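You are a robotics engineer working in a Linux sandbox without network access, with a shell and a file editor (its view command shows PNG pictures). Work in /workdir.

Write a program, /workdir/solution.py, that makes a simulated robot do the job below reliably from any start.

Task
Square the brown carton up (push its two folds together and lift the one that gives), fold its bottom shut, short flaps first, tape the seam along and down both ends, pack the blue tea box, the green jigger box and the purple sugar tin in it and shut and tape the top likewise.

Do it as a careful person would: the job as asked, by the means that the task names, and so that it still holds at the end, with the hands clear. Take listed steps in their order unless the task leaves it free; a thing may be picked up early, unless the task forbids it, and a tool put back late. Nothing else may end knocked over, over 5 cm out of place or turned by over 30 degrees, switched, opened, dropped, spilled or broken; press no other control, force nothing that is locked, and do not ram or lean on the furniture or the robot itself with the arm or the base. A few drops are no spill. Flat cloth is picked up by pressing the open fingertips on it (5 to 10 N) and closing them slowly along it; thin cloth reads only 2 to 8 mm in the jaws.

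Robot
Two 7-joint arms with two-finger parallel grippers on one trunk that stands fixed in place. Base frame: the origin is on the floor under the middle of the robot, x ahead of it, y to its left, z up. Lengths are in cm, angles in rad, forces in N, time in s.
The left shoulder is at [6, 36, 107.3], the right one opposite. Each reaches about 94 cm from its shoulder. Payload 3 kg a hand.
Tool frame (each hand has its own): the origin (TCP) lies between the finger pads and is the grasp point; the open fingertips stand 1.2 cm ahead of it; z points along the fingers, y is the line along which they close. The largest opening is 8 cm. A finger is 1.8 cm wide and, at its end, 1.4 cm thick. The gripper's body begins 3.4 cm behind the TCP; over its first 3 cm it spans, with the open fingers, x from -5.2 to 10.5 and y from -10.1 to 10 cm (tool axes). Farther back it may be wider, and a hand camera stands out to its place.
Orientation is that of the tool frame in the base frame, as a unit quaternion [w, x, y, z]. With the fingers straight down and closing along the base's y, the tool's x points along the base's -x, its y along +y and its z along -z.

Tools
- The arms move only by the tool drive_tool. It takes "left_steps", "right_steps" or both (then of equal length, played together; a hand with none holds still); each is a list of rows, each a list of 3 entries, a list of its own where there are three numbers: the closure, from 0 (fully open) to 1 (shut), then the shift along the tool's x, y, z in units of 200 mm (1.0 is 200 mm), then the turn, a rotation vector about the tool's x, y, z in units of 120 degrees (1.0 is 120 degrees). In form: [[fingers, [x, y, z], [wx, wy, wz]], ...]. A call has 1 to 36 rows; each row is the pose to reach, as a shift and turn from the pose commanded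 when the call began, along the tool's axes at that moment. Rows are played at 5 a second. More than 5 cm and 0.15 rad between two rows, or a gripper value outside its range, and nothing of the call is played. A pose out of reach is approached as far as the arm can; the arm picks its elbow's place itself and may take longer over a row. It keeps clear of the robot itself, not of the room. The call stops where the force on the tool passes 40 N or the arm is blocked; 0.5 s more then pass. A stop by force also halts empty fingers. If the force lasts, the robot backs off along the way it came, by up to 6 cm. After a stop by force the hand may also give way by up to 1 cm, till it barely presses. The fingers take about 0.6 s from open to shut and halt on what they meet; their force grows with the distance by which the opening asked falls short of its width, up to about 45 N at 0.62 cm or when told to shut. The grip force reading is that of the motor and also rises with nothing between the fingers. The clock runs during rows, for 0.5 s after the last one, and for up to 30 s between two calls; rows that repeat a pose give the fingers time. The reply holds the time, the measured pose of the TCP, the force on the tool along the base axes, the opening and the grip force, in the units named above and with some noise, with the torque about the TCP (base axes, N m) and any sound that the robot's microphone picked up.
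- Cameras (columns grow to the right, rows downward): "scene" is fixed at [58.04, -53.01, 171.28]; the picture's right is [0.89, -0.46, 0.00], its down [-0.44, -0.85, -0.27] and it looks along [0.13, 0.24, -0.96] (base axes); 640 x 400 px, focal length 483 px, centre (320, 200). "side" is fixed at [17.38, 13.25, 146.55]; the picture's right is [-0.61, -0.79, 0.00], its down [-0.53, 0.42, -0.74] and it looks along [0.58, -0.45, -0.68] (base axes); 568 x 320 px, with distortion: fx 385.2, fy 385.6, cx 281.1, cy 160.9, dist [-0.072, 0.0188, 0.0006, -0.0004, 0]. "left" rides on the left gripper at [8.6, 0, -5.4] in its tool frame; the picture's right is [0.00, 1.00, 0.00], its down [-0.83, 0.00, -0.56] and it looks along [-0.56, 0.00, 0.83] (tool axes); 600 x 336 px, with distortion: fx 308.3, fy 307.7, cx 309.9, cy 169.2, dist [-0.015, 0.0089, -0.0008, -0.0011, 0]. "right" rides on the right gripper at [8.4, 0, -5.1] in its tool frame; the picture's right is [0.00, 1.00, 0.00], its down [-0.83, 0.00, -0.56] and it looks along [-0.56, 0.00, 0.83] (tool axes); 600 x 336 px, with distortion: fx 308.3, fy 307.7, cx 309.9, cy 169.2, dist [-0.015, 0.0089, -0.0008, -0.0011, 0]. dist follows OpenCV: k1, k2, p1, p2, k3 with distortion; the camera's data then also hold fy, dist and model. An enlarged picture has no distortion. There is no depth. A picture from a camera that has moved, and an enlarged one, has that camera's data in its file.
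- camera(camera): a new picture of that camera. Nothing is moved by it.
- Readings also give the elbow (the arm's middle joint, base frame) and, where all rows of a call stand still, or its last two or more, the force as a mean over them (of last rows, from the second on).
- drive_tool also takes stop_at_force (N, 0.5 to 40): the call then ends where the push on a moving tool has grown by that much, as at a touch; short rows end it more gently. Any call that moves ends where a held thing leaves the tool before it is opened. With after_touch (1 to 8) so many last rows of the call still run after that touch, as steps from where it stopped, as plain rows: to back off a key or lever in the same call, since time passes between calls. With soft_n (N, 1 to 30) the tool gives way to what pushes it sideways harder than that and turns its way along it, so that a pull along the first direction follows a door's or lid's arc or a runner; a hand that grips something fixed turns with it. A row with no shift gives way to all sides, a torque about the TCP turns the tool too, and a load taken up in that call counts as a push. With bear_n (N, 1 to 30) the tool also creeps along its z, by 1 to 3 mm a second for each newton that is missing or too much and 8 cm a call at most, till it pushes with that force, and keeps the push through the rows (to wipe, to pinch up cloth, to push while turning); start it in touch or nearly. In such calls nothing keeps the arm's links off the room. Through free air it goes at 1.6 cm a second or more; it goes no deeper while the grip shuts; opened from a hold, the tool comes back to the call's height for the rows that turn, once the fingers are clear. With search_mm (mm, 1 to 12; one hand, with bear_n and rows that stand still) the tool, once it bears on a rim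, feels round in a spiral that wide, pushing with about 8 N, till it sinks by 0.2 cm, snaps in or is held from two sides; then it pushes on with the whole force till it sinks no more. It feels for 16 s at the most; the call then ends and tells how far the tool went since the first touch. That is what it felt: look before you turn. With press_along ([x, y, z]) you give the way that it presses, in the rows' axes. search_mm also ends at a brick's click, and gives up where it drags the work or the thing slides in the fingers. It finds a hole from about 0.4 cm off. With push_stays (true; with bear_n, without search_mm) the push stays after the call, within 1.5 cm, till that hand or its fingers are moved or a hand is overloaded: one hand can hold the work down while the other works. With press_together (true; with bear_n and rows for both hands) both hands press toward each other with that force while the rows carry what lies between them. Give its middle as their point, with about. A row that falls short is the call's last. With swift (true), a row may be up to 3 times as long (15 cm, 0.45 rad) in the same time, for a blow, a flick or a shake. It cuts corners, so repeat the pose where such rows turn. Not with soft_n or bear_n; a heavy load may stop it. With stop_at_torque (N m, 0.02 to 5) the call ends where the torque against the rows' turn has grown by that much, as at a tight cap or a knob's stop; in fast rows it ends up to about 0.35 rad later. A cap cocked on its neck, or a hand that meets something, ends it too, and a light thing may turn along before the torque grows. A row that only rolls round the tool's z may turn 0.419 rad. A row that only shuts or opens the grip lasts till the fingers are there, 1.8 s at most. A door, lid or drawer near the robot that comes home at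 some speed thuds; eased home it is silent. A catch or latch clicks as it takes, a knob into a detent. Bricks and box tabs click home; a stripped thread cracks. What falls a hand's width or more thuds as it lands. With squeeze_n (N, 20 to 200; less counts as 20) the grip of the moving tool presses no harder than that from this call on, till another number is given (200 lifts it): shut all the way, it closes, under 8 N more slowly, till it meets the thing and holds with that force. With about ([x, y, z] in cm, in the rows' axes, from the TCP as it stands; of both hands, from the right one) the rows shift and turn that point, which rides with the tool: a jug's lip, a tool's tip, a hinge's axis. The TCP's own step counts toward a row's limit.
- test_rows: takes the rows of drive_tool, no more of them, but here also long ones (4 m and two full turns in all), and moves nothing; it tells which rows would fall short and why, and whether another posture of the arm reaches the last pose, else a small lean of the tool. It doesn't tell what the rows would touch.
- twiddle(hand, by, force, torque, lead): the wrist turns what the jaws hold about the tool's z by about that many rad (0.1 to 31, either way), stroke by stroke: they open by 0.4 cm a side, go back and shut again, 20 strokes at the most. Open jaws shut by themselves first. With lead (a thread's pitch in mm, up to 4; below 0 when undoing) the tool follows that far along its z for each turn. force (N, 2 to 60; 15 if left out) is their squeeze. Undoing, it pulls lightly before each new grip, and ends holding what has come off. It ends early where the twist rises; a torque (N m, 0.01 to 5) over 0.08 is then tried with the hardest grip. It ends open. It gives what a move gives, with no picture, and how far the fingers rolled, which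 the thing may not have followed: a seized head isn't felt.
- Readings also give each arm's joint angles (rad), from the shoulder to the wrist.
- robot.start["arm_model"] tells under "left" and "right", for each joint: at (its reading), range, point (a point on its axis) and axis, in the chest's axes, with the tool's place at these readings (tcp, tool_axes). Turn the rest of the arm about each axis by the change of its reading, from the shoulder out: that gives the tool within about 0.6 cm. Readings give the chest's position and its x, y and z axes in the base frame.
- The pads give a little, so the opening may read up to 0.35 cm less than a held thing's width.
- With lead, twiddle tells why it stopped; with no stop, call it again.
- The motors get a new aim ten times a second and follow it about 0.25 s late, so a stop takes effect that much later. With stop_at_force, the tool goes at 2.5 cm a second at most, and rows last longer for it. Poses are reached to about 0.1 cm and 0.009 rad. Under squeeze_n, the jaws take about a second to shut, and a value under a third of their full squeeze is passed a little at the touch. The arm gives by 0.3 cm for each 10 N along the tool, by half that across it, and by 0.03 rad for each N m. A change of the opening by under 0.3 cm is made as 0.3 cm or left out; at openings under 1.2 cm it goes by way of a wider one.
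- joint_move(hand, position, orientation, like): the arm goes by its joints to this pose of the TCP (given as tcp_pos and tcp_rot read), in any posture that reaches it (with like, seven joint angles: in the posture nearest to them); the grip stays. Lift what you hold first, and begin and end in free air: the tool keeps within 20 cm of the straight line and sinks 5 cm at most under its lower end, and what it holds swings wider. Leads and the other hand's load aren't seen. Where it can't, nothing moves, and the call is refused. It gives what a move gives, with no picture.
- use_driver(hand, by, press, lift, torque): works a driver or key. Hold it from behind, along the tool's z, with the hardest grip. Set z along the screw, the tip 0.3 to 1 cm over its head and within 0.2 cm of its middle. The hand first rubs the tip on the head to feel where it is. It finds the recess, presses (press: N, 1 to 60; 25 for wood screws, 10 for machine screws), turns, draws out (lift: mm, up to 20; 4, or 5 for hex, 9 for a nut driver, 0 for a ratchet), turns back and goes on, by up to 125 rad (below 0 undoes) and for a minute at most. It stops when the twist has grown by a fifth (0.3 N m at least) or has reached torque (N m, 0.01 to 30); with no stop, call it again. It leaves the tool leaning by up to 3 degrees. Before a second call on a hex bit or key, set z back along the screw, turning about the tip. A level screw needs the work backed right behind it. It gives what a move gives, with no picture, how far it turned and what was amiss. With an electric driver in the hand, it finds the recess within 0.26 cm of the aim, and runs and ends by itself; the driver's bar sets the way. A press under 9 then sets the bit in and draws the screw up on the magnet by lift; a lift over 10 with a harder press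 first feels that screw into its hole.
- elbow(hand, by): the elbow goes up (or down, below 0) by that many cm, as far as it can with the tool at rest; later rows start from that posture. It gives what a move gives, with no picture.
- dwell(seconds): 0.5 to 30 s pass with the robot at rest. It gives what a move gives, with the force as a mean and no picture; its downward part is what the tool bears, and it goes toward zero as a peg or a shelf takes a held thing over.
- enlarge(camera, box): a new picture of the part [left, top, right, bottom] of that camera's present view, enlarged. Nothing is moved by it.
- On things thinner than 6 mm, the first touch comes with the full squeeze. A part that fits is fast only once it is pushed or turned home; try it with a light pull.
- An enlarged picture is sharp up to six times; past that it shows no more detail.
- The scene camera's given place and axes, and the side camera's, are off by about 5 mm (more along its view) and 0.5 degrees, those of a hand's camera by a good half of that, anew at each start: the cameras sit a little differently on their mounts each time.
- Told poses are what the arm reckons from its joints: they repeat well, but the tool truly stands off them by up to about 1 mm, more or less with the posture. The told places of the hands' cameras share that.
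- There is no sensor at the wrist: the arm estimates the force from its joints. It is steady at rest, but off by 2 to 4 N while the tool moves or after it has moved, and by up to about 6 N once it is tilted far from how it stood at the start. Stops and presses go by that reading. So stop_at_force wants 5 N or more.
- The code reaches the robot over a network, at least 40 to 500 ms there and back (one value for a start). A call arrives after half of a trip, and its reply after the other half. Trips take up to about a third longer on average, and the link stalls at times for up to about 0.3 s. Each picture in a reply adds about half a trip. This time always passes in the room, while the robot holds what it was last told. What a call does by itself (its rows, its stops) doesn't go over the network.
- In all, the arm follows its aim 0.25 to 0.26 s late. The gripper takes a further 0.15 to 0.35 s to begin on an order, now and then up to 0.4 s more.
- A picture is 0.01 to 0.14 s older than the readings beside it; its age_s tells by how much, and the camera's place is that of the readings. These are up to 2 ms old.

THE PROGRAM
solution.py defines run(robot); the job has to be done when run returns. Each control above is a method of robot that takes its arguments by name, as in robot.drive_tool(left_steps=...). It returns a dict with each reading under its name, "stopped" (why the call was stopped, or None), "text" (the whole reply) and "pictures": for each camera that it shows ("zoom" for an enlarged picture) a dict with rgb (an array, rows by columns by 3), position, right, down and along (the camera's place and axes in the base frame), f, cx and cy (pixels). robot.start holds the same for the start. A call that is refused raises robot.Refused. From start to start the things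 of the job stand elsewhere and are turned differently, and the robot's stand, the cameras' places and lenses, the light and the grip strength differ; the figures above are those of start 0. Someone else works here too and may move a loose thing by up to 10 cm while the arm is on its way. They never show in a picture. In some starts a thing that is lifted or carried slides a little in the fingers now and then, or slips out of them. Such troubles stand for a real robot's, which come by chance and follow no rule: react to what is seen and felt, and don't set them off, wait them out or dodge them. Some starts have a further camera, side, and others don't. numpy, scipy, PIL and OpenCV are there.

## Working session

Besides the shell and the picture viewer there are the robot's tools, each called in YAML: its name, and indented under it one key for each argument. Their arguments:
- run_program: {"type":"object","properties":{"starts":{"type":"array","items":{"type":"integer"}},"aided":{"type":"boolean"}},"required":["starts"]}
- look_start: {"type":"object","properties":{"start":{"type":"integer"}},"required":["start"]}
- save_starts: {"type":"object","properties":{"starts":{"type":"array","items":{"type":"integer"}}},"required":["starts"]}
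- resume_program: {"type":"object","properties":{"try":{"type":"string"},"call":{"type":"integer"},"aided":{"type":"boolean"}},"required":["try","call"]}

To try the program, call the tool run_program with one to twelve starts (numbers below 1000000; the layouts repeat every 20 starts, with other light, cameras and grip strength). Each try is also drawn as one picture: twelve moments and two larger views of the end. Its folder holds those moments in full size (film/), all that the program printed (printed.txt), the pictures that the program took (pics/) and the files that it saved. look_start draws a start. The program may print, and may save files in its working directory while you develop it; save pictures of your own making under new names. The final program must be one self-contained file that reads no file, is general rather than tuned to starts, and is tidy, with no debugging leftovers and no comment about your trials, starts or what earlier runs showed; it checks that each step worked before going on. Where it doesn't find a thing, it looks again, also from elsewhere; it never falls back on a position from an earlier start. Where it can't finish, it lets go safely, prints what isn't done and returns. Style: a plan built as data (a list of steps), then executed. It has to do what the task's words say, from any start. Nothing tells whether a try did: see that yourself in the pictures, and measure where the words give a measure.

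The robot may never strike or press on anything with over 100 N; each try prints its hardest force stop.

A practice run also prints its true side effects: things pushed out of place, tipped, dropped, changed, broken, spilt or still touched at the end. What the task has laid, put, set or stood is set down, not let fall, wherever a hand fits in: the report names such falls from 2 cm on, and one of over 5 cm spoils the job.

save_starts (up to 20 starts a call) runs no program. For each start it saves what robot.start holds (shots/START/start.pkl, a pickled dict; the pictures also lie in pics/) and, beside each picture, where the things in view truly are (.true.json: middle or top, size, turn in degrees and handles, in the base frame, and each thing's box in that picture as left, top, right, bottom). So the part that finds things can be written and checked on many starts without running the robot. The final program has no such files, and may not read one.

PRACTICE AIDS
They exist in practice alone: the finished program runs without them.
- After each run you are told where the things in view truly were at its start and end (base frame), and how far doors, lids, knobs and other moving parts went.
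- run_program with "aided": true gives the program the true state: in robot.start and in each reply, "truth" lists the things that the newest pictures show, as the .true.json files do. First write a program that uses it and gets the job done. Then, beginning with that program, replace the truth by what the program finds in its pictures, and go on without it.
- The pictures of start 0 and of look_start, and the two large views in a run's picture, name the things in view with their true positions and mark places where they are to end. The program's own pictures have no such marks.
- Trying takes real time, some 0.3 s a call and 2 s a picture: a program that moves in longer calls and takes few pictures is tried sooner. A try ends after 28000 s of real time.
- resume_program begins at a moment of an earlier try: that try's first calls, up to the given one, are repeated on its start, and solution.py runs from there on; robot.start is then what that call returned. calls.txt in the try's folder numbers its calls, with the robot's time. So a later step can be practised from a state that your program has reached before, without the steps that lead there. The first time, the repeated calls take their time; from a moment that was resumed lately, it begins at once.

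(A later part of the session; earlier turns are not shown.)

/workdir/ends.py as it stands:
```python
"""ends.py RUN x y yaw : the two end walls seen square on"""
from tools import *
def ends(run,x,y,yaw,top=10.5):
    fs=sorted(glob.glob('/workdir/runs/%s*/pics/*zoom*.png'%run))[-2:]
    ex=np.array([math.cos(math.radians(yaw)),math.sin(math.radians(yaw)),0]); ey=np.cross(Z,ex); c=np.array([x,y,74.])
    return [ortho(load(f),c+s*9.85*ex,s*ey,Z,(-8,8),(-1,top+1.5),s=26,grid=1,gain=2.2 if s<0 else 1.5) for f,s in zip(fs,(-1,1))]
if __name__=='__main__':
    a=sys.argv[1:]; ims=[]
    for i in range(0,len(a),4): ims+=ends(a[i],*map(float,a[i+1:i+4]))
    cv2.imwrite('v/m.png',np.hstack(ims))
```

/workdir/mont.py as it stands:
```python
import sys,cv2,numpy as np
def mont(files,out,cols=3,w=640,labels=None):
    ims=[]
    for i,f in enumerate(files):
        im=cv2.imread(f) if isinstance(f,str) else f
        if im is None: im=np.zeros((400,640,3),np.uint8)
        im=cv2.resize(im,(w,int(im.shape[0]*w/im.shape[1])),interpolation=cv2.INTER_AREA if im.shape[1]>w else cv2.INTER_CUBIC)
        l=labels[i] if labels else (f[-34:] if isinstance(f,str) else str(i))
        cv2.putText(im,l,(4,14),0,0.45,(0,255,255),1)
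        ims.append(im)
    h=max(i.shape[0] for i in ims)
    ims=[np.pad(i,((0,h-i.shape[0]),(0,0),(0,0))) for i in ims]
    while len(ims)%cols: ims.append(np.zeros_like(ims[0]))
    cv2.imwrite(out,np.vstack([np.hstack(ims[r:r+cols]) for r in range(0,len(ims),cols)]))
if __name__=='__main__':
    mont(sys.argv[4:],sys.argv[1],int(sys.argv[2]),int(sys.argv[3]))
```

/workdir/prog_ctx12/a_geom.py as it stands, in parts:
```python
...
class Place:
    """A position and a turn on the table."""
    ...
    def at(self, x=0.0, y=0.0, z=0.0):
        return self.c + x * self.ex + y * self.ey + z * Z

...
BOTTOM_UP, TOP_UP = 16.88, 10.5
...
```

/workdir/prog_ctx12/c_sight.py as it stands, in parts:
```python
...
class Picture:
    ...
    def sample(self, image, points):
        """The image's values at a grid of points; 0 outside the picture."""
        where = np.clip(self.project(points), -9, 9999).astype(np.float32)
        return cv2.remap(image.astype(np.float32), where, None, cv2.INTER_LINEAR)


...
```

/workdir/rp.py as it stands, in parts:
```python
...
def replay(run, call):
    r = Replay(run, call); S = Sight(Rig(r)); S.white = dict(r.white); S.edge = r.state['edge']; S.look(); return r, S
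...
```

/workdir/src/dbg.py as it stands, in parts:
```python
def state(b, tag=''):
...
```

```bash
cd /workdir && cat prog/e_run.py prog/z_dev.py; cat sub.py; cat rp.py; cat wb.py
```

```text
def attempt(job, words, action, *arguments):
    """Tries a step a few times, letting go and standing back after each failure."""
    for _ in range(8):
        try:
            action(job, *arguments)
            return True
        except job.failures as trouble:
            print('%s: %s' % (words, trouble))
        try:
            job.let_go()
        except job.failures as trouble:
            print('letting go: %s' % trouble)
    return False


def run(robot):
    job = Job(robot)
    for number, step in enumerate(PLAN):
        if not attempt(job, *step):
            print('Not done: %s.' % '; '.join(words for words, *_ in PLAN[number:]))
            return
    print('The carton is packed and taped shut.')


class Counted:
    def __init__(self, robot, n):
        self.robot, self.n, self.start, self.Refused, self.truth = robot, n, robot.start, robot.Refused, {}
    def __getattr__(self, name):
        def call(**kw):
            self.n += 1
            r = getattr(self.robot, name)(**kw)
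            if name == 'camera':
                if kw['camera'] == 'scene': self.truth = {}
                self.truth.update({t['name']: t for t in r.get('truth') or []})
            if name in ('drive_tool', 'joint_move'):
                with open('log.txt', 'a') as f:
                    import sys, json
                    fr, where = sys._getframe(1), []
                    while fr: where.append(fr.f_code.co_name); fr = fr.f_back
                    f.write(json.dumps({'n': self.n, 'where': [w for w in where[::-1] if w not in ('run', '<module>', 'play', 'attempt', 'traced', 'go', 'both') and w[0] != '_' and w != 'run_path'], 'hands': [h for h in HANDS if h + '_steps' in kw or kw.get('hand') == h], 'heard': r.get('heard'), 'stopped': r['stopped'], 'clock': r.get('clock'),
                                        **{k: v for k, v in r.items() if k.startswith(HANDS)}}) + '\n')
            return r
        return call


def view_pose(target, az, el, dist):
    R = upright(az + 180, el - 56)
    return target - (heading(az) * cosd(el) - Z * sind(el)) * dist - R @ vec(8.5, 0, -5.2), R


def inspect(job):
    rig, c = job.rig, job.carton
    rig.rest()
    for h, t, az, el, d in (('left', c.at(-9.85, 0, job.top - 4), c.yaw - 15, 33, 25), ('right', c.at(9.85, 0, job.top - 4), c.yaw + 125, 48, 25)):
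        try:
            p, R = view_pose(t, az, el, d)
            rig.travel({h: rig.above(h, p, R, job.top + 12)}, 0); rig.go(h, p, R)
            rig.robot.enlarge(camera=h, box=[160, 60, 460, 280])
            rig.rest()
        except Trouble as e: print('inspect', e)
    print('carton', *np.round(c.c[:2], 2), round(c.yaw, 1))


def drops(job, robot, count):
    rig = job.rig; rng = np.random.default_rng(int(abs(job.carton.c[0]) * 1000))
    for i in range(count):
        try:
            job.find_gun(); job.move_carton('taping'); job.take_gun(); way = job.gun_way(job.gun); kind = rng.choice(['down', 'far1', 'far2', 'far2', 'back']); k = rng.uniform(0, 1)
            mix = lambda a, b, k: (a[0] + (b[0] - a[0]) * k, a[1] @ spin(rotvec_of(a[1].T @ b[1]) * k))
            f1 = job.roller(14, -4.3, 5, -13)
            a, b = {'down': (way[-1], way[-3]), 'far1': (way[-1], f1), 'far2': (f1, job.roller(13.5, -4.3, 5)), 'back': (job.roller(-4, -3, 5, -19), way[-1])}[kind]
            if kind[:3] == 'far':
                R = rot(job.carton.ey, -12) @ upright(job.carton.yaw + 180); rig.rise(['left'], job.top + 10); job.hold_down(-7, 0, R)
            if kind in ('back', 'far2'): rig.play({'right': [a]})
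            rig.play({'right': [mix(a, b, max(0, k - .15)), (*mix(a, b, k), 0.3), (*mix(a, b, min(1, k + .15)), 0.3)]}, step=2.5)
            note('DROP', kind, round(k, 2), 'call', robot.n); job.let_go()
        except Trouble as e: note('  drop trouble', repr(e)); job.let_go()
        def traced(job):
            try: job.put_gun_back()
            except Exception as e:
                import traceback; note('  TROUBLE', robot.n, repr(e), [f.name for f in traceback.extract_tb(e.__traceback__)][1:]); raise
        if not attempt(job, 'recover', traced): print('drop', i, 'not recovered'); return
    print('all drops recovered')


def note(*a):
    with open('sight.txt', 'a') as f: print(*a, file=f)


def spy(robot, name):
    plain = getattr(Sight, name)
    def finder(self, pictures, *a):
        import time
        DEBUG.clear(); t0 = time.process_time(); p = plain(self, pictures, *a); T = robot.truth; t = None
        near = a[-1] if a and isinstance(a[-1], Place) else None
        if name == 'carton' and a[0] == FLAT: return p
        key = a[0] if name == 'item' else 'teal tape gun' if name == 'gun' else 'brown carton'
        found, lie = p, ''
        if name == 'gun':
            near = a[-1] and a[-1].place
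            if p: p, lie = p.place, p.side
        if name in ('item', 'gun', 'flat', 'carton') and key in T:
            t = Place(*T[key]['centre'][:2], T[key]['yaw'])
            if name == 'carton' and isinstance(a[0], Standing): t = t.shifted(0, 6.67 if T[key]['centre'][2] > 83 else -6.67)
        err = lambda q: '%+.1f %+.1f %+.0f' % (*(q.c - t.c)[:2], wrap(q.yaw - t.yaw, 180))
        dbg = ' '.join('%.2f' % v for d in DEBUG for x in d[1:] for v in np.ravel(x))
        flaps = ' '.join('%s=%.0f' % (''.join(w[0] for w in n[13:].split()), v['now']) for n, v in sorted(T.items()) if 'now' in v) if name == 'carton' else ''
        note('  #%d' % robot.n, name, a[0][:5] if name in ('item', 'inside') else lie, p if name in ('item', 'gun', 'flat', 'carton', 'table_edge') else '', '[%s]' % dbg,
             ('err ' + err(p)) if t and p else ('true %s' % t) if t else '', ('reck ' + err(near)) if t and near else '', flaps, '%.1fs' % (time.process_time() - t0))
        return found
    setattr(Sight, name, finder)


def run(robot):
    import json, traceback
    robot = Counted(robot, STATE['call'] if STATE else 0)
    for name in ('item', 'gun', 'flat', 'carton', 'prefers', 'inside', 'taped', 'table_edge'): spy(robot, name)
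    seat0 = Sight.handle_depth
    def seat(s): v = seat0(s); note('  #%d seat' % robot.n, np.round(v, 2)); return v
    Sight.handle_depth = seat
    job = Job(robot)
    P = lambda p: p and [*p.c[:2], p.yaw]
    Q = lambda p: p and Place(*p)
    if STATE:
        job.items = {n: Q(p) for n, p in STATE['items'].items()}
        job.carton, job.gun, job.gun_home = Q(STATE['carton']), STATE['gun'] and Gun(Q(STATE['gun'])), STATE['home'] and Gun(Q(STATE['home']))
        job.gun_tilt = STATE.get('tilt', 0)
        job.form = eval(STATE['form'])
        if STATE['aim']: job.rig.closure = STATE['closure']; job.rig.aim = {h: (np.array(p), np.array(R)) for h, (p, R) in STATE['aim'].items()}
        job.bench = Bench(STATE['edge']); job.sight.edge = STATE['edge']
        job.sight.white = {k: v and np.array(v) for k, v in STATE['white'].items()}
    for k, (words, action, *args) in enumerate(PLAN):
        if k < FIRST: continue
        with open('states.txt', 'a') as f:
            f.write(json.dumps({'step': k, 'call': robot.n, 'items': {n: P(p) for n, p in job.items.items()}, 'carton': P(job.carton), 'gun': P(job.gun and job.gun.place), 'home': P(job.gun_home and job.gun_home.place), 'form': repr(job.form), 'tilt': job.gun_tilt, 'edge': job.sight.edge,
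                                'white': {c: v if v is None else np.array(v, float).tolist() for c, v in job.sight.white.items()}, 'closure': job.rig.closure, 'aim': {h: [p.tolist(), R.tolist()] for h, (p, R) in job.rig.aim.items()}}) + '\n')
        if k > LAST: break
        note('%d %s (call %d, t=%.0f)' % (k, words, robot.n, job.rig.reply.get('clock', 0)))
        def traced(job, *args):
            try: action(job, *args)
            except Exception as e:
                tb = [f.name for f in traceback.extract_tb(e.__traceback__)][1:]
                print('step', k, 'call', robot.n, tb[-4:]); note('  TROUBLE', robot.n, repr(e), tb)
                if not RETRY: raise SystemError(repr(e))
                raise
        try:
            if not attempt(job, words, traced, *args): print('GAVE UP at', k); break
        except Exception as e:
            print('FAILED', k, traceback.format_exc()[-500:] if RETRY else e); break
    else:
        print('ALL DONE t=%.0f' % job.rig.reply['clock'])
    if DROPS: drops(job, robot, DROPS)
    if INSPECT and isinstance(job.form, Standing): inspect(job)
def sub(name, old, new, count=1):
    path = '/workdir/prog/%s.py' % {'a': 'a_geom', 'b': 'b_rig', 'c': 'c_sight', 'd': 'd_job', 'e': 'e_run', 'z': 'z_dev'}[name]
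    s = open(path).read()
    assert old in s, (path, old[:70])
    open(path, 'w').write(s.replace(old, new, count))
def between(name, a, b, new):
    path = '/workdir/prog/%s.py' % {'a': 'a_geom', 'b': 'b_rig', 'c': 'c_sight', 'd': 'd_job', 'e': 'e_run', 'z': 'z_dev'}[name]
    s = open(path).read(); i = s.index(a); j = s.index(b, i)
    open(path, 'w').write(s[:i] + new + s[j:])
"""replay a look: rp.py RUN CALL  (form, place from sight.txt/states.txt)"""
import sys, glob, json, os, re, pickle, copy
from st import *
def pictures_of(d):
    calls = [int(l.split()[0]) for l in open(d + '/calls.txt') if l.split()[-1] in ('camera', 'enlarge') or ' camera' in l and 'refused' not in l]
    files = sorted((f for f in glob.glob(d + '/pics/*.png') if not os.path.basename(f).startswith('000')), key=lambda f: int(os.path.basename(f).split('_')[0]))
    return dict(zip(calls[::-1], files[::-1]))
class Replay:
    class Refused(Exception): pass
    def __init__(s, run, call):
        s.d = d = glob.glob('/workdir/runs/%s*' % run)[0]; k = int(d.split('start')[-1])
        s.start = dict(pickle.load(open('/workdir/shots/%d/start.pkl' % (k % 20), 'rb')))
        for j in map(json.loads, open(d + '/log.txt')):
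            if j['n'] <= call: s.start.update({a: b for a, b in j.items() if a.startswith(HANDS)})
        P = pictures_of(d); s.pics = {}
        for c in range(call, call - 4, -1):
            if c in P:
                cam = P[c].split('_')[-1][:-4]
                if cam in s.pics: break
                s.pics[cam] = dict(json.load(open(P[c][:-4] + '.json')), rgb=cv2.imread(P[c])[..., ::-1].copy())
                if cam == 'scene': break
        S = [json.loads(l) for l in open(d + '/states.txt')]
        s.state = [j for j in S if j['call'] < call][-1]
        s.white = {c: v and np.array(v) for c, v in S[-1]['white'].items()}
    def camera(s, camera):
        if camera not in s.pics: raise s.Refused()
        return dict(s.start, pictures={camera: s.pics[camera]})
def replay(run, call):
    r = Replay(run, call); S = Sight(Rig(r)); S.white = dict(r.white); S.edge = r.state['edge']; S.look(); return r, S
def outline(im, P, solids, col):
    for s in solids:
        m = P.draw([s]).astype(np.uint8); cv2.drawContours(im, cv2.findContours(m, cv2.RETR_LIST, cv2.CHAIN_APPROX_NONE)[0], -1, col, 1)
def show(r, S, shapes, votes=None):
    ims = []; E = votes or S.board(S.pictures, Place(67,-9,0))
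    for cam, P, v in zip([c for c in S.white], S.pictures, E.votes):
        im = r.pics[cam]['rgb'][..., ::-1].astype(np.float32) * .75
        im[..., 1] += 90 * np.maximum(v, 0); im[..., 2] += 90 * np.maximum(-v, 0); im[..., 0] += 70 * ~P.free
        im = np.ascontiguousarray(np.clip(im, 0, 255).astype(np.uint8))
        for sh, col in zip(shapes, ((0, 255, 255), (255, 0, 255))): outline(im, P, sh, col)
        ims.append(im)
    return ims
def truth_at(d, call):
    for l in open(d + '/sight.txt'):
        if l.startswith('  #%d carton' % call):
            p = [float(v) for v in re.search(r'\(([-\d.]+), ([-\d.]+), ([-\d.]+) deg', l).groups()]
            e = re.search(r'err (\S+) (\S+) (\S+)', l); k = re.search(r'reck (\S+) (\S+) (\S+)', l)
            t = np.array(p) - ([float(v) for v in e.groups()] if e else 0)
            return Place(*t), Place(*(t + ([float(v) for v in k.groups()] if k else 0))), Place(*p)
if __name__ == '__main__':
    ims = []
    for a in sys.argv[1:]:
        run, call, *form = a.split(':'); r, S = replay(run, int(call)); form = eval(form[0] if form else r.state['form'])
        t, near, got = truth_at(r.d, int(call)); E = S.board(S.pictures)
        print(a, t, got, [int(v[P.draw(form.shape(t))].sum()) for P, v in zip(E.pictures, E.votes)], [int(v[P.draw(form.shape(got))].sum()) for P, v in zip(E.pictures, E.votes)])
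        ims += show(r, S, [form.shape(t), form.shape(got)])
    mont(ims, 'v/m.png', 4, 480, [''] * len(ims))
"""white balance statistics over the saved starts"""
from st import *
import glob
rows=[]
for k in sorted(int(p.split('/')[-1]) for p in glob.glob('shots/*')):
    r=Still(k); rig=Rig(r)
    for cam,d in r.start['pictures'].items():
        P=Picture(d,robot_shape(rig,cam),None)
        rgb=cv2.GaussianBlur(np.asarray(d['rgb'],np.float32),(0,0),1.0); logs=np.log(rgb+6); tint=logs[...,::2]-logs[...,1:2]
        on=P.free&P.on_table(); 
        if on.mean()<0.02: rows.append((k,cam,on.mean(),None,P.white,0,0)); continue
        top=np.percentile(P.light[on],80); pale=on&(P.light>top-0.25)
        rows.append((k,cam,on.mean(),np.median(tint[pale],axis=0),P.white,(rgb.max(axis=2)>=248)[pale].mean(),np.exp(top)-6))
for k,cam,on,new,old,sat,top in rows:
    if new is None or old is None or np.abs(new-old).max()>0.03 or np.abs(new).max()>0.16 or sat>0.1: print(k,cam,'on %.2f'%on,new is not None and np.round(new,2),old is not None and np.round(old,2),'sat %.2f top %.0f'%(sat,top))
print(len(rows))
```

```bash
cd /workdir && cat st.py st1.py | head -90; for d in runs/078* runs/081* runs/082* runs/073_start44; do echo $d; grep taped $d/sight.txt | awk '{$NF=""; print}' | tr '\n' ';' | cut -c1-400; echo; done
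```

```text
"""offline tests of the perception"""
import sys, pickle, time, lay, types
G={}
for n in ('a_geom','b_rig','c_sight','d_job'): exec(compile(open('/workdir/prog/%s.py'%n).read(),n,'exec'),G)
globals().update({k:v for k,v in G.items() if not k.startswith('__')})
from mont import mont
class Still:
    class Refused(Exception): pass
    def __init__(s,k): s.start=pickle.load(open('/workdir/shots/%d/start.pkl'%k,'rb'))
    def camera(s,camera):
        if camera not in s.start['pictures']: raise s.Refused()
        return dict(s.start,pictures={camera:s.start['pictures'][camera]})
COL={BLUE:(255,0,0),TIN:(200,0,200),GREEN:(0,200,0),TEAL:(255,255,0),BROWN:(0,90,160),ORANGE:(0,200,255)}
def paint(P,rgb):
    im=cv2.cvtColor(cv2.cvtColor(rgb,cv2.COLOR_RGB2GRAY),cv2.COLOR_GRAY2BGR)
    for n,c in COL.items(): im[P.colour(n)]=c
    im[~P.free]=(rgb[...,::-1][~P.free]*np.array([.6,.6,1])).astype(np.uint8)
    return im
if __name__=='__main__':
    ims=[];L=[]
    for a in sys.argv[1:]:
        k,cam=a.split(':'); r=Still(int(k)); rig=Rig(r); d=r.start['pictures'][cam]
        P=Picture(d,robot_shape(rig,cam),np.zeros(2)); ims.append(paint(P,d['rgb'])); L.append(a+str(np.round(P.white,2)))
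    mont(ims,'v/m.png',4,480,L)
from st import *
ks=[int(a) for a in sys.argv[1:] if a.isdigit()]; cams=[a for a in sys.argv[1:] if not a.isdigit()]
for k in ks:
    r=Still(k); S=Sight(Rig(r)); T={}
    for j in (k%20,k%20+20): T.update(lay.truth(j))
    t=time.time(); P=S.look(cams); e=S.table_edge(P); S.edge=e or 50; out='%2d e=%s'%(k,e)
    def err(p,n,per):
        d=DEBUG.pop()[1:]; info=' '.join('%.1f'%v for v in np.ravel(d))
        if p is None: return ' | %s NONE (%s)'%(n[0],info)
        if n not in T: return ' | %s %.1f,%.1f,%.0f'%(n[0],*p.c[:2],p.yaw)
        return ' | %s %.1f %+.0f'%(n[0],np.linalg.norm(p.c[:2]-T[n]['centre'][:2]),wrap(p.yaw-T[n]['yaw'],per))
    for n in SIZES: out+=err(S.item(P,n),n,180 if n!=TIN else 1e-3)
    out+=err(S.flat(P),'brown carton',360)+err(S.gun(P),'teal tape gun',360)
    print(out)
runs/078_start60
#321 taped [1.00 0.91 0.00 0.17] ;#669 taped [1.00 0.83 0.37 0.54] ;

runs/078_start61
#290 taped [1.00 0.69 0.00 0.11] ;#586 taped [1.00 0.69 0.17 0.51] ;

runs/078_start64
#265 taped [0.00 1.00 0.00 0.17] ;#554 taped [0.00 1.00 0.34 0.54] ;

runs/078_start65
#332 taped [0.00 1.00 0.00 0.20] ;#619 taped [0.00 0.97 0.26 0.51] ;

runs/078_start66
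#296 taped [0.00 0.80 0.00 0.14] ;#300 taped [0.00 0.80 0.00 0.14] ;#305 taped [0.00 0.80 1.00 0.17] ;#759 taped [0.00 0.66 0.29 0.54] ;#763 taped [0.00 0.66 0.29 0.54] ;#768 taped [0.00 0.66 0.97 0.54] ;

runs/078_start67
#276 taped [0.00 1.00 0.00 0.00] ;#570 taped [0.00 1.00 0.00 0.51] ;

runs/078_start68
#280 taped [1.00 0.34 0.00 0.17] ;#561 taped [1.00 0.20 0.14 0.51] ;

runs/078_start71

runs/078_start75

runs/078_start77
#254 taped [0.00 1.00 0.00 0.20] ;

runs/078_start78
#301 taped [0.00 0.69 0.00 0.14] ;#305 taped [0.00 0.69 0.00 0.14] ;#310 taped [0.00 0.69 1.00 0.14] ;#600 taped [0.00 0.51 0.00 0.57] ;#604 taped [0.00 0.51 0.00 0.57] ;#609 taped [0.00 0.51 1.00 0.57] ;

runs/078_start79

runs/081_start80
#304 taped [1.00 1.00 0.00 0.20] ;

runs/081_start82
#293 taped [0.00 1.00 0.00 0.14] ;

runs/081_start91
#312 taped [0.11 0.97 0.00 0.17] ;

runs/081_start93
#261 taped [0.00 1.00 0.00 0.11] ;

runs/081_start95
#290 taped [0.31 0.00 0.40 0.00] ;#294 taped [0.29 0.00 0.40 0.00] ;#299 taped [0.29 0.00 0.63 0.00] ;#305 taped [0.31 0.00 0.37 0.69] ;#310 taped [0.31 0.00 0.37 0.00] ;#316 taped [0.29 0.00 0.57 0.00] ;#321 taped [0.31 0.00 0.00 0.00] ;#327 taped [0.31 1.00 0.37 0.03] ;

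runs/081_start97
#281 taped [0.00 0.97 0.00 0.17] ;

runs/082_start100
#310 taped [1.00 1.00 0.00 0.14] ;

runs/082_start102
#287 taped [0.00 1.00 0.00 0.09] ;

runs/082_start103
#268 taped [0.00 0.80 0.00 0.17] ;#272 taped [0.00 0.80 0.00 0.17] ;#277 taped [0.00 0.80 1.00 0.17] ;

runs/082_start105
#310 taped [0.00 0.69 0.00 0.17] ;#314 taped [0.00 0.69 0.00 0.17] ;#319 taped [0.00 0.69 1.00 0.17] ;

runs/082_start107
#257 taped [0.29 0.57 0.00 0.17] ;#261 taped [0.31 0.57 0.00 0.17] ;#266 taped [0.29 0.57 1.00 0.17] ;

runs/082_start111
#382 taped [0.00 0.00 0.00 0.20] ;#386 taped [0.00 0.00 0.00 0.20] ;#391 taped [0.00 0.00 1.00 0.17] ;

runs/082_start113
#267 taped [0.00 0.26 0.00 0.11] ;#271 taped [0.00 0.26 0.00 0.11] ;#276 taped [0.00 0.26 1.00 0.11] ;

runs/082_start115
#290 taped [0.00 0.60 0.40 0.00] ;#294 taped [0.00 0.60 0.40 0.00] ;#299 taped [0.00 0.63 0.66 0.00] ;#305 taped [0.00 0.00 0.37 0.69] ;#310 taped [0.00 0.00 0.37 0.00] ;#316 taped [0.00 0.63 0.57 0.00] ;#321 taped [0.00 0.63 0.00 0.00] ;#327 taped [0.00 0.00 0.46 0.06] ;#332 taped [0.00 0.63 0.46 0.00] ;#404 taped [0.00 0.63 0.43 0.00] ;#408 taped [0.00 0.63 0.43 0.00] ;#413 taped [0.00 0.63 0.57

runs/082_start117
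#337 taped [1.00 0.83 0.00 0.14] ;

runs/082_start119
#256 taped [0.00 1.00 0.00 0.14] ;

runs/073_start44
#260 taped [0.29 0.63 0.00 0.14] ;#264 taped [0.29 0.63 0.00 0.14] ;#269 taped [0.00 0.20 1.00 0.14] ;#543 taped [0.20 0.60 0.60 0.43] ;#547 taped [0.20 0.60 0.60 0.43] ;#552 taped [0.00 0.23 0.60 0.43] ;#559 taped [0.17 0.60 0.60 0.60] ;#564 taped [0.20 0.60 0.60 0.00] ;#570 taped [0.00 0.60 0.34 0.43] ;#575 taped [0.23 0.00 0.00 0.43] ;#582 taped [0.20 0.60 0.60 0.31] ;#587 taped [0.20 0.60 0.60
```

```bash
cd /workdir && cat > tt.py <<'E'
"""tape check replay: tt.py RUN:CALL ..."""
from rp import *
ims=[];L=[]
for a in sys.argv[1:]:
    run,call=a.split(':'); r,S=replay(run,int(call))
    St=[json.loads(l) for l in open(r.d+'/states.txt')]
    top=BOTTOM_UP if r.state['step']<10 else TOP_UP
    last=None
    for l in open(r.d+'/sight.txt'):
        m=re.match(r'  #(\d+) carton +\(([-\d.]+), ([-\d.]+), ([-\d.]+) deg',l)
        if m and int(m.group(1))<=int(call): last=Place(*map(float,m.groups()[1:]))
    for cam,P in zip(S.white,S.pictures):
        pts=np.array([[last.at(x,y,top) for x in np.arange(-11,11,.1)] for y in np.arange(8,-8,-.1)])
        rgb=r.pics[cam]['rgb']; d=r.pics[cam]
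        if d.get('dist') is not None:
            rgb=cv2.undistort(rgb,np.array([[P.focal[0],0,P.centre[0]],[0,P.focal[1],P.centre[1]],[0,0,1]]),np.asarray(d['dist'],float))
        im=np.dstack([P.sample(rgb[...,c],pts) for c in (2,1,0)]).astype(np.uint8)
        fr=P.sample(P.free,pts)>0.5; im[~fr]=(im[~fr]*np.array([.5,.5,1])).astype(np.uint8)
        ims.append(im); L.append(a[-12:]+cam)
    while len(ims)%4: ims.append(np.zeros_like(ims[0])); L.append('')
n=len(ims)//4
cv2.imwrite('v/m.png',np.vstack([np.hstack([cv2.putText(ims[4*i+j].copy(),L[4*i+j],(2,12),0,.4,(255,255,255)) for j in range(4)]) for i in range(n)]))
E
python3 tt.py 082_start115:290 082_start115:305 073_start44:543 073_start44:552 082_start111:382 082_start113:267 078_start66:759 078_start78:600
```

```text
(no output)
```

View /workdir/v/m.png

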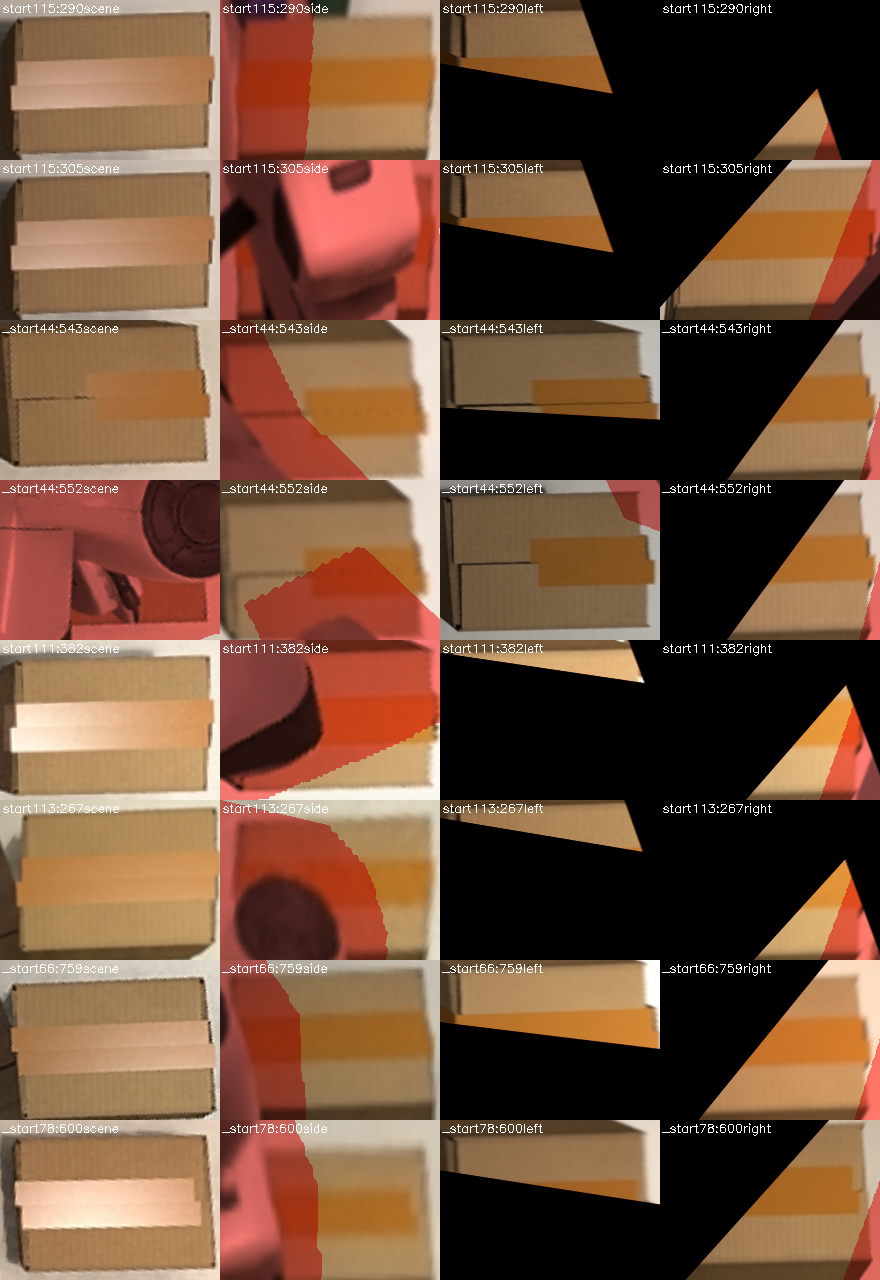

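```bash
cd /workdir && cat legs.py; python3 legs.py 078; ls runs/078_start78 runs/078_start78/film; cat runs/078_start78/printed.txt; sed -n '/^18 /,$p' runs/078_start78/sight.txt | cut -c1-150
```

```text
"""legs.py RUNPREFIX : end walls of all starts of that run"""
import os
from ends import *
from mont import mont
ims, names = [], []
for pre in sys.argv[1:]:
  for d in sorted(glob.glob('/workdir/runs/%s*' % pre)):
    l = [l for l in open(d + '/printed.txt') if l.startswith('carton ')]
    if not l: continue
    ims += ends(os.path.basename(d), *map(float, l[-1].split()[1:])); names += [d[-7:] + ' near', d[-7:] + ' far']
mont(ims, 'v/m.png', 4, 416, names)
runs/078_start78:
calls.txt
film
film.png
log.txt
pics
printed.txt
sight.txt
solution.py
states.txt

runs/078_start78/film:
00_0s.png
01_123s.png
02_260s.png
03_475s.png
04_635s.png
05_690s.png
06_720s.png
07_781s.png
08_890s.png
09_1025s.png
10_1029s.png
11_1067s.png
step 1 call 65 ['hover', 'travel', 'play', 'need']
set the things aside: a move was stopped: stopped in row 8 (left hand): the held thing left the tool; the commanded pose is now the measured one
letting go: the green jigger box is not in the fingers
ALL DONE t=1042
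carton 66.28 -9.88 -20.2
18 move the carton well onto the table (call 532, t=883)
19 tape the top (call 532, t=883)
  #538 gun 0 (75.85, -60.17, 10.5 deg) [0.63 0.93 0.28 0.00 0.00] err +0.1 -0.2 +0 reck -0.1 -0.5 -2  4.4s
  #544 gun 0 (75.85, -60.11, 10.2 deg) [0.88 0.74 0.00 0.00 0.00] err +0.0 -0.1 +0 reck +0.1 -0.2 +0  0.2s
  #548 seat [ 0.1  -0.92]
  #554 carton  (66.39, -9.35, -18.1 deg) [0.95 0.81] err -0.5 -0.1 +2 reck -0.5 -0.1 +3 btf=39 bw=93 ftf=39 lbf=90 ltf=90 lw=87 rtf=88 rw=87 0.1s
  #563 carton  (65.94, -9.34, -22.1 deg) [0.96 0.76] err -0.8 +0.0 -3 reck -0.4 +0.0 +1 btf=90 bw=93 ftf=90 ltf=90 lw=87 rtf=90 rw=87 0.5s
  #565 seat [-0.04 -2.6 ]
  #584 seat [-0.15 -2.17]
  #596 carton  (66.28, -9.88, -20.2 deg) [0.82 0.84] err -0.7 -0.5 -1 reck -1.0 +0.0 -3  1.0s
  #600 taped   [0.00 0.51 0.00 0.57]    0.0s
  #604 taped   [0.00 0.51 0.00 0.57]    0.0s
  #609 taped   [0.00 0.51 1.00 0.57]    0.0s
20 put the tape gun back again (call 609, t=1034)
  #613 gun 0 (75.72, -60.58, 8.5 deg) [0.77 0.92 0.00 0.00 0.00]    0.2s
21 clear the hands (call 613, t=1034)
```

View /workdir/v/m.png

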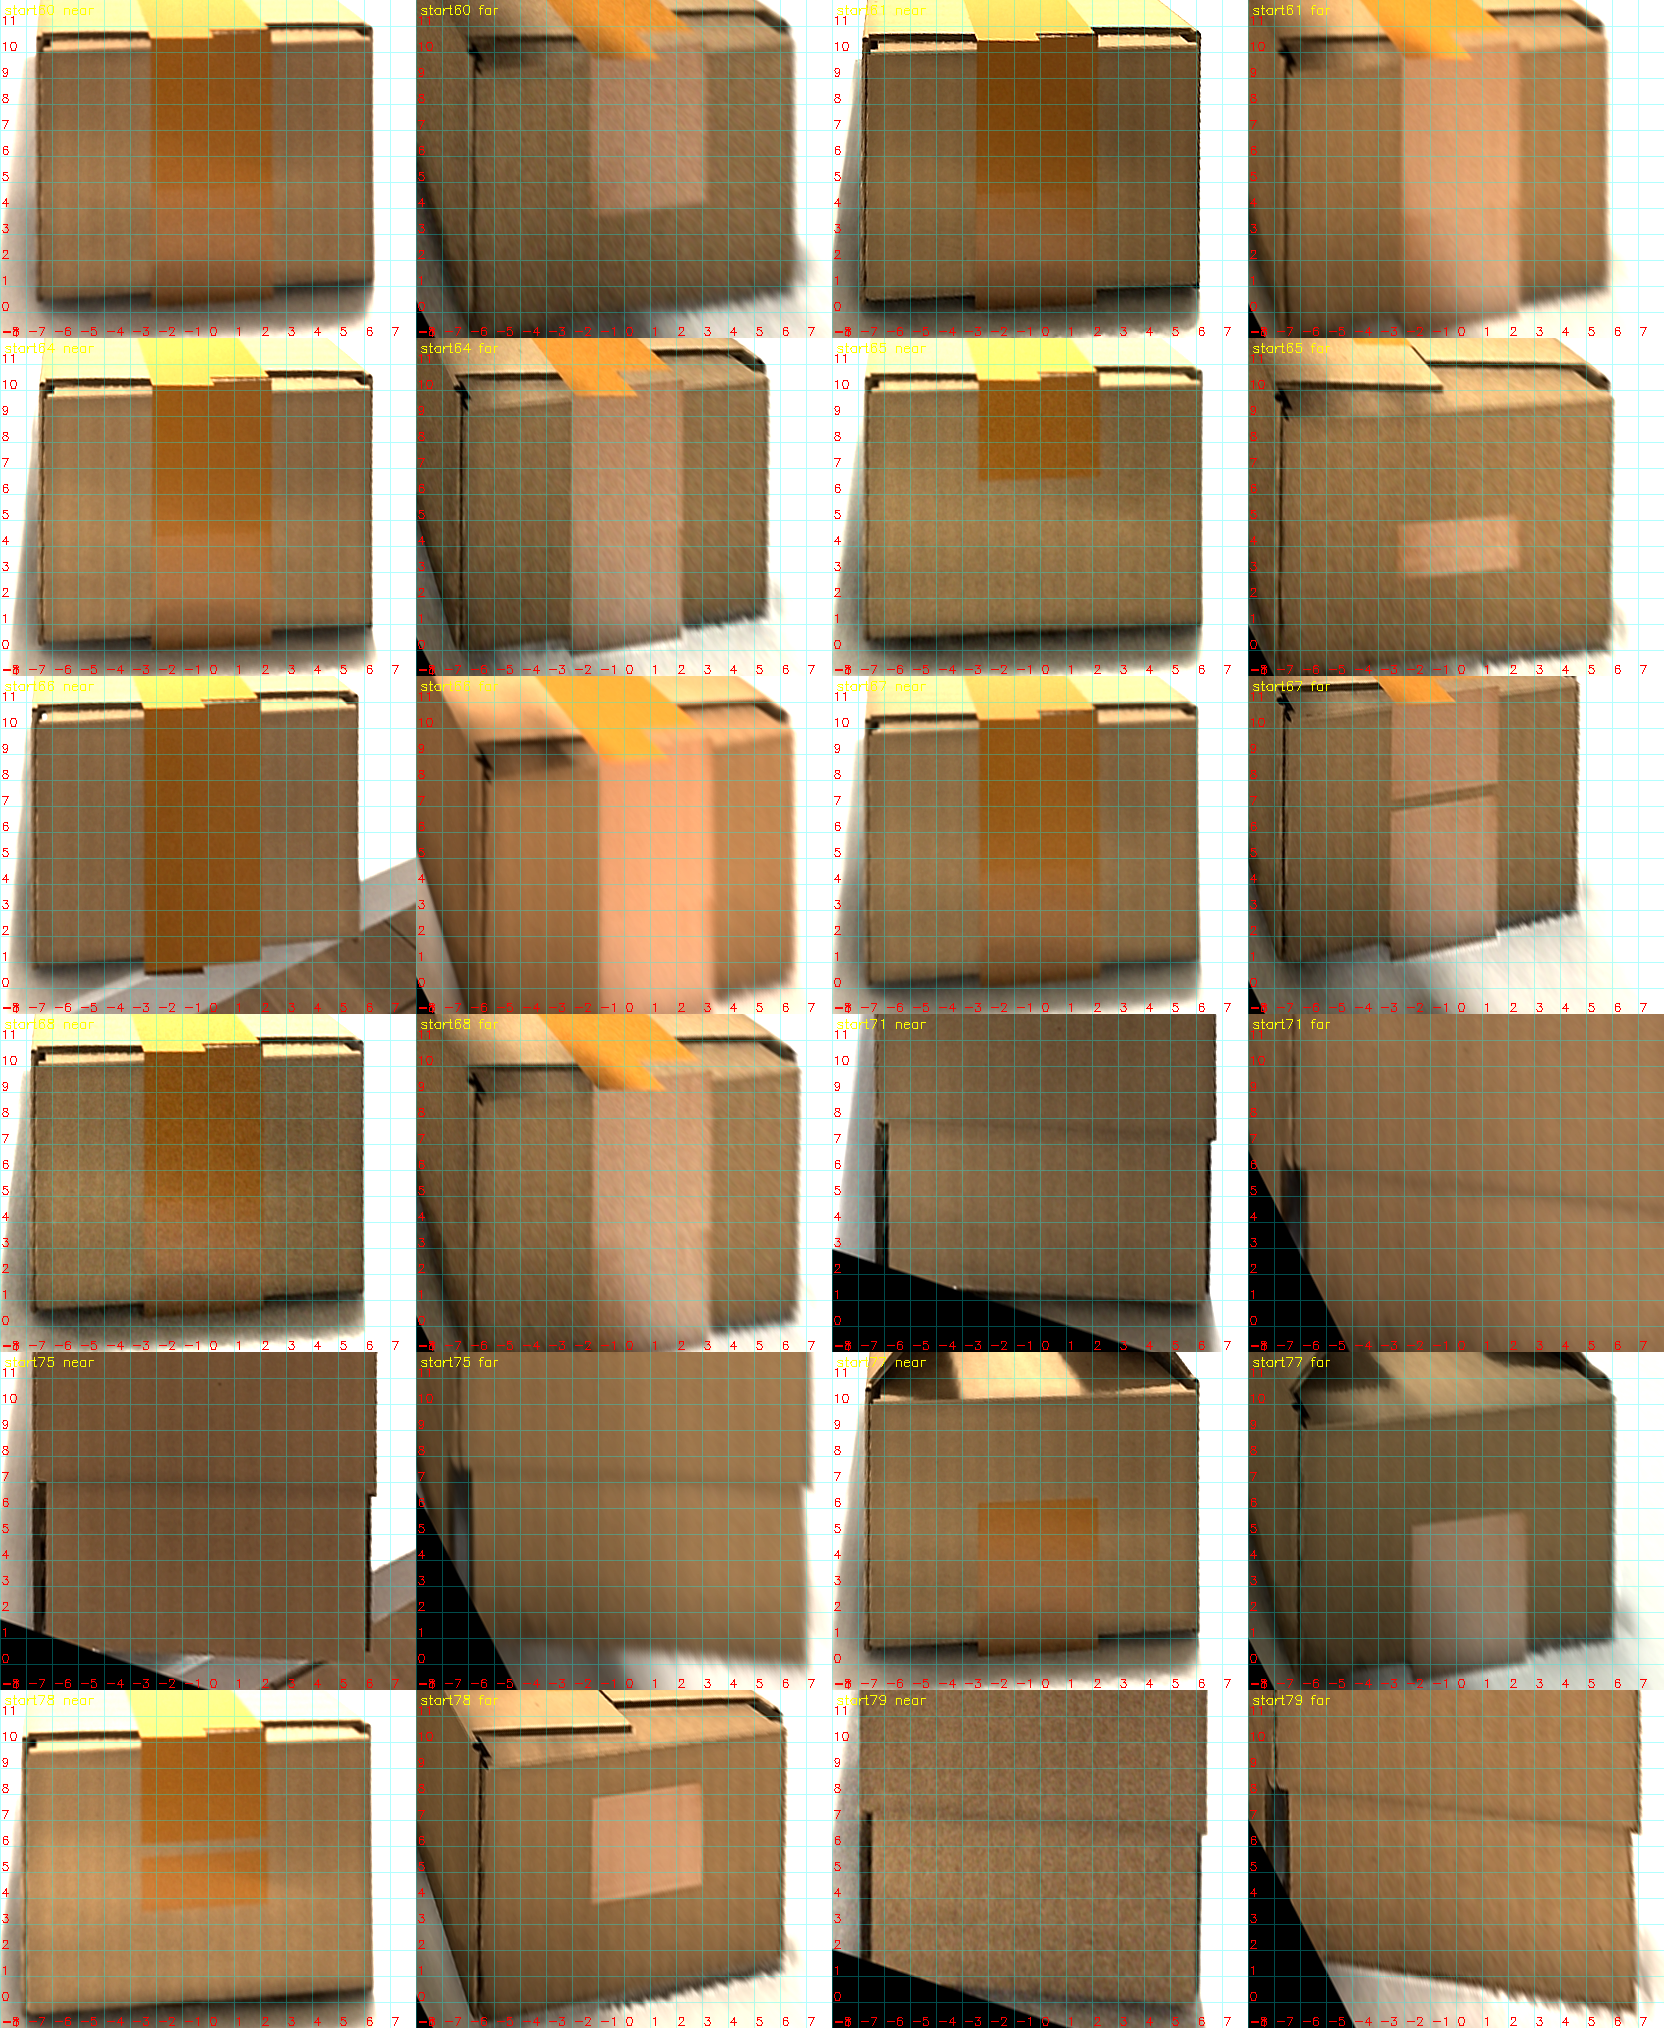

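```bash
cd /workdir; cat log.py; cat tp.py | head -40
```

```text
"""log.py RUN from to [q]"""
import sys, json, glob, numpy as np
d = glob.glob('/workdir/runs/%s*' % sys.argv[1])[0]
for j in map(json.loads, open(d + '/log.txt')):
    if int(sys.argv[2]) <= j['n'] <= int(sys.argv[3]):
        hs = [h for h in j['hands'] if h in sys.argv or not ('left' in sys.argv or 'right' in sys.argv)]
        if hs: print(j['n'], '/'.join(j['where'][-3:]), *['| %s %s ' % (h[0], ' '.join('%.1f' % v for v in j[h + '_tcp_pos'])) + ('q ' + ' '.join('%.2f' % v for v in j[h + '_joint angles']) if 'q' in sys.argv else 'F %s w%.2f' % (' '.join('%.0f' % v for v in j[h + '_force']), j[h + '_width'])) for h in hs], j['heard'] or '', (j['stopped'] or '')[:50])
"""tp.py RUNPREFIX...: forces and sounds of each taping"""
import sys, glob, json
for pre in sys.argv[1:]:
    for d in sorted(glob.glob('runs/%s*' % pre)):
        L = [j for j in map(json.loads, open(d + '/log.txt'))]
        line = ''
        for j in L + [dict(where=[], hands=[])]:
            if 'lay_tape' in j['where']:
                if 'right' in j['hands']:
                    s = (j['heard'] or '').replace('rip', 'r').replace('snap', 'S').replace(', ', '')
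                    line += ' %s%.0f%s' % ('b' if 'bear' in j['where'] else '', j['right_force'][2], s) + ('(w%.2f)' % j['right_width'] if j['right_width'] > 2.24 else '')
                    if not line.startswith('#'): line = '#%d g%.0f' % (j['n'], j['right_gripper_force']) + line
            elif line: print(d[5:], line); line = ''
```

```bash
cd /workdir && cat tq.py; python3 - <<'E'
import sys, glob, json, numpy as np
from scipy.spatial.transform import Rotation
for d in sorted(glob.glob('runs/078*')):
    L=[json.loads(l) for l in open(d+'/log.txt')]
    line=''
    for j in L+[dict(where=[],hands=[])]:
        if 'lay_tape' in j['where']:
            if 'right' in j['hands'] and 'roll' in j['where']:
                s=(j['heard'] or '').replace('rip','r').replace('snap','S').replace(', ','')
                f=np.array(j['right_force']); ex=np.array([np.cos(np.radians(-20)),np.sin(np.radians(-20)),0])
                if not line: line='#%d g%.0f'%(j['n'],j['right_gripper_force'])
                line+=' | %.0f,%.0f%s'%(f@ex,f[2],s)
        elif line: print(d[5:],line); line=''
E
```

```text
import sys, json, numpy as np
d, a, b = sys.argv[1], int(sys.argv[2]), int(sys.argv[3])
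for j in map(json.loads, open('runs/%s/log.txt' % d)):
    if a <= j['n'] <= b:
        for h in j['hands']:
            print(j['n'], j['where'][-1][:8], h[0], np.round(j[h + '_tcp_pos'], 1), 'F', np.round(j[h + '_force'], 1), 'T', np.round(j[h + '_torque'], 2), 'w', j[h + '_width'], (j['heard'] or '').replace('rip', 'r').replace(', ', ''), (j['stopped'] or '')[:30])
078_start60 #283 g23 | -5,-4 | -6,-5rr | -7,-3 | -4,7r | -5,3rrrrr | -5,2r | -9,-3r | -9,-3 | -6,-6S | -6,-5
078_start60 #632 g23 | -7,-3 | -7,-4rr | -7,-3 | -5,6r | -5,6rrrrr | -6,2r | -9,-3rr | -10,-4r | -7,-4S | -7,-5
078_start61 #253 g28 | 1,-4 | 2,-2rr | 1,-4 | 2,5r | 2,6rrrrr | 2,5r | -3,-2rrr | -4,-2 | 1,-4S | 1,-4
078_start61 #549 g28 | 1,-4 | 1,-4rrr | 0,-3 | 1,4r | 1,6rrrrrr | 2,4r | -4,-2rr | -4,-3Sr | 0,-5S | 0,-4
078_start64 #229 g40 | 2,-5 | 1,-5rr | 1,3r | 2,6r | 1,5rrrrr | 0,3r | -6,-5rrr | -8,-4 | 1,-4S | 1,-5
078_start64 #516 g40 | 2,-5 | -0,-5rr | 1,10r | 4,9r | 3,4rrrrr | 2,3r | -6,-3rrr | -7,-2Sr | 2,-5S | 1,-6
078_start65 #250 g22 | -0,-2
078_start65 #295 g22 | 0,-2 | 1,-3 | 1,18r | 1,11r | 1,2rrr | 1,2rr | -1,-2r | -2,-2 | 0,-4S | -0,-4
078_start65 #582 g21 | -0,-3 | -1,-3r | 0,20Sr | 3,10r | 2,4rrrr | 2,3rr | -2,-1rr | -3,-1 | 1,-2S | -1,-3
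078_start66 #260 g45 | 0,-6 | -0,-6rrr | 0,6 | 2,6r | 3,5rrrrrr | 3,2r | -6,-5rrr | -6,-5 | 0,-6S | 1,-7
078_start66 #558 g36 | 0,-1thud
078_start66 #721 g45 | -0,-5 | 1,-5rr | 1,7r | 3,6r | 1,6rrrrrr | 1,5r | -7,-5rrr | -7,-5Sr | 0,-5S | -0,-6
078_start67 #239 g29 | -0,-4 | 0,-5rr | -0,-5 | 2,6r | 2,4rrrrr | 0,2r | -5,-5rrr | -4,-5 | 1,-6S | 0,-5
078_start67 #533 g29 | 0,-5 | -1,-5rr | -1,-6 | 1,2r | 0,3rrrrr | 1,2r | -5,-4rrr | -4,-4Sr | 0,-5S | -0,-6
078_start68 #245 g38 | -0,-4 | -1,-4rr | -1,4r | 1,4r | 1,7rrrrr | 2,4r | -6,-4rrr | -6,-3 | -0,-3S | -1,-4
078_start68 #526 g38 | -1,-2 | 1,-4rrr | 0,3r | 1,4r | 1,6rrrrrr | 1,4r | -6,-3rr | -6,-3Sr | 0,-3S | 1,-3
078_start71 #258 g25 | 1,0thud
078_start75 #259 g32 | 1,-1
078_start75 #303 g32 | 2,-1
078_start75 #347 g32 | 1,0
078_start75 #428 g32 | 0,0
078_start77 #218 g39 | 2,-2 | 1,-6rr | 1,9r | 4,12r | 3,4rrrr | 3,3r | -4,-4rrr | -5,-4 | 1,-4S | 1,-3
078_start77 #514 g30 | 3,0thud
078_start78 #266 g23 | -1,-6 | 2,-8r | 1,1Sr | 4,3r | 2,2rrrrrr | 2,0r | -5,-5r | -3,-4 | -1,-6S | -1,-7
078_start78 #564 g22 | -0,-5 | -0,-6rr | -2,6Sr | 2,5r | 1,1rrrrr | 2,-1rr | -3,-3r | -3,-5 | 0,-8S | -3,-7
078_start79 #233 g37 | -1,-6
078_start79 #279 g38 | 1,-4
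078_start79 #324 g37 | 1,-6
```

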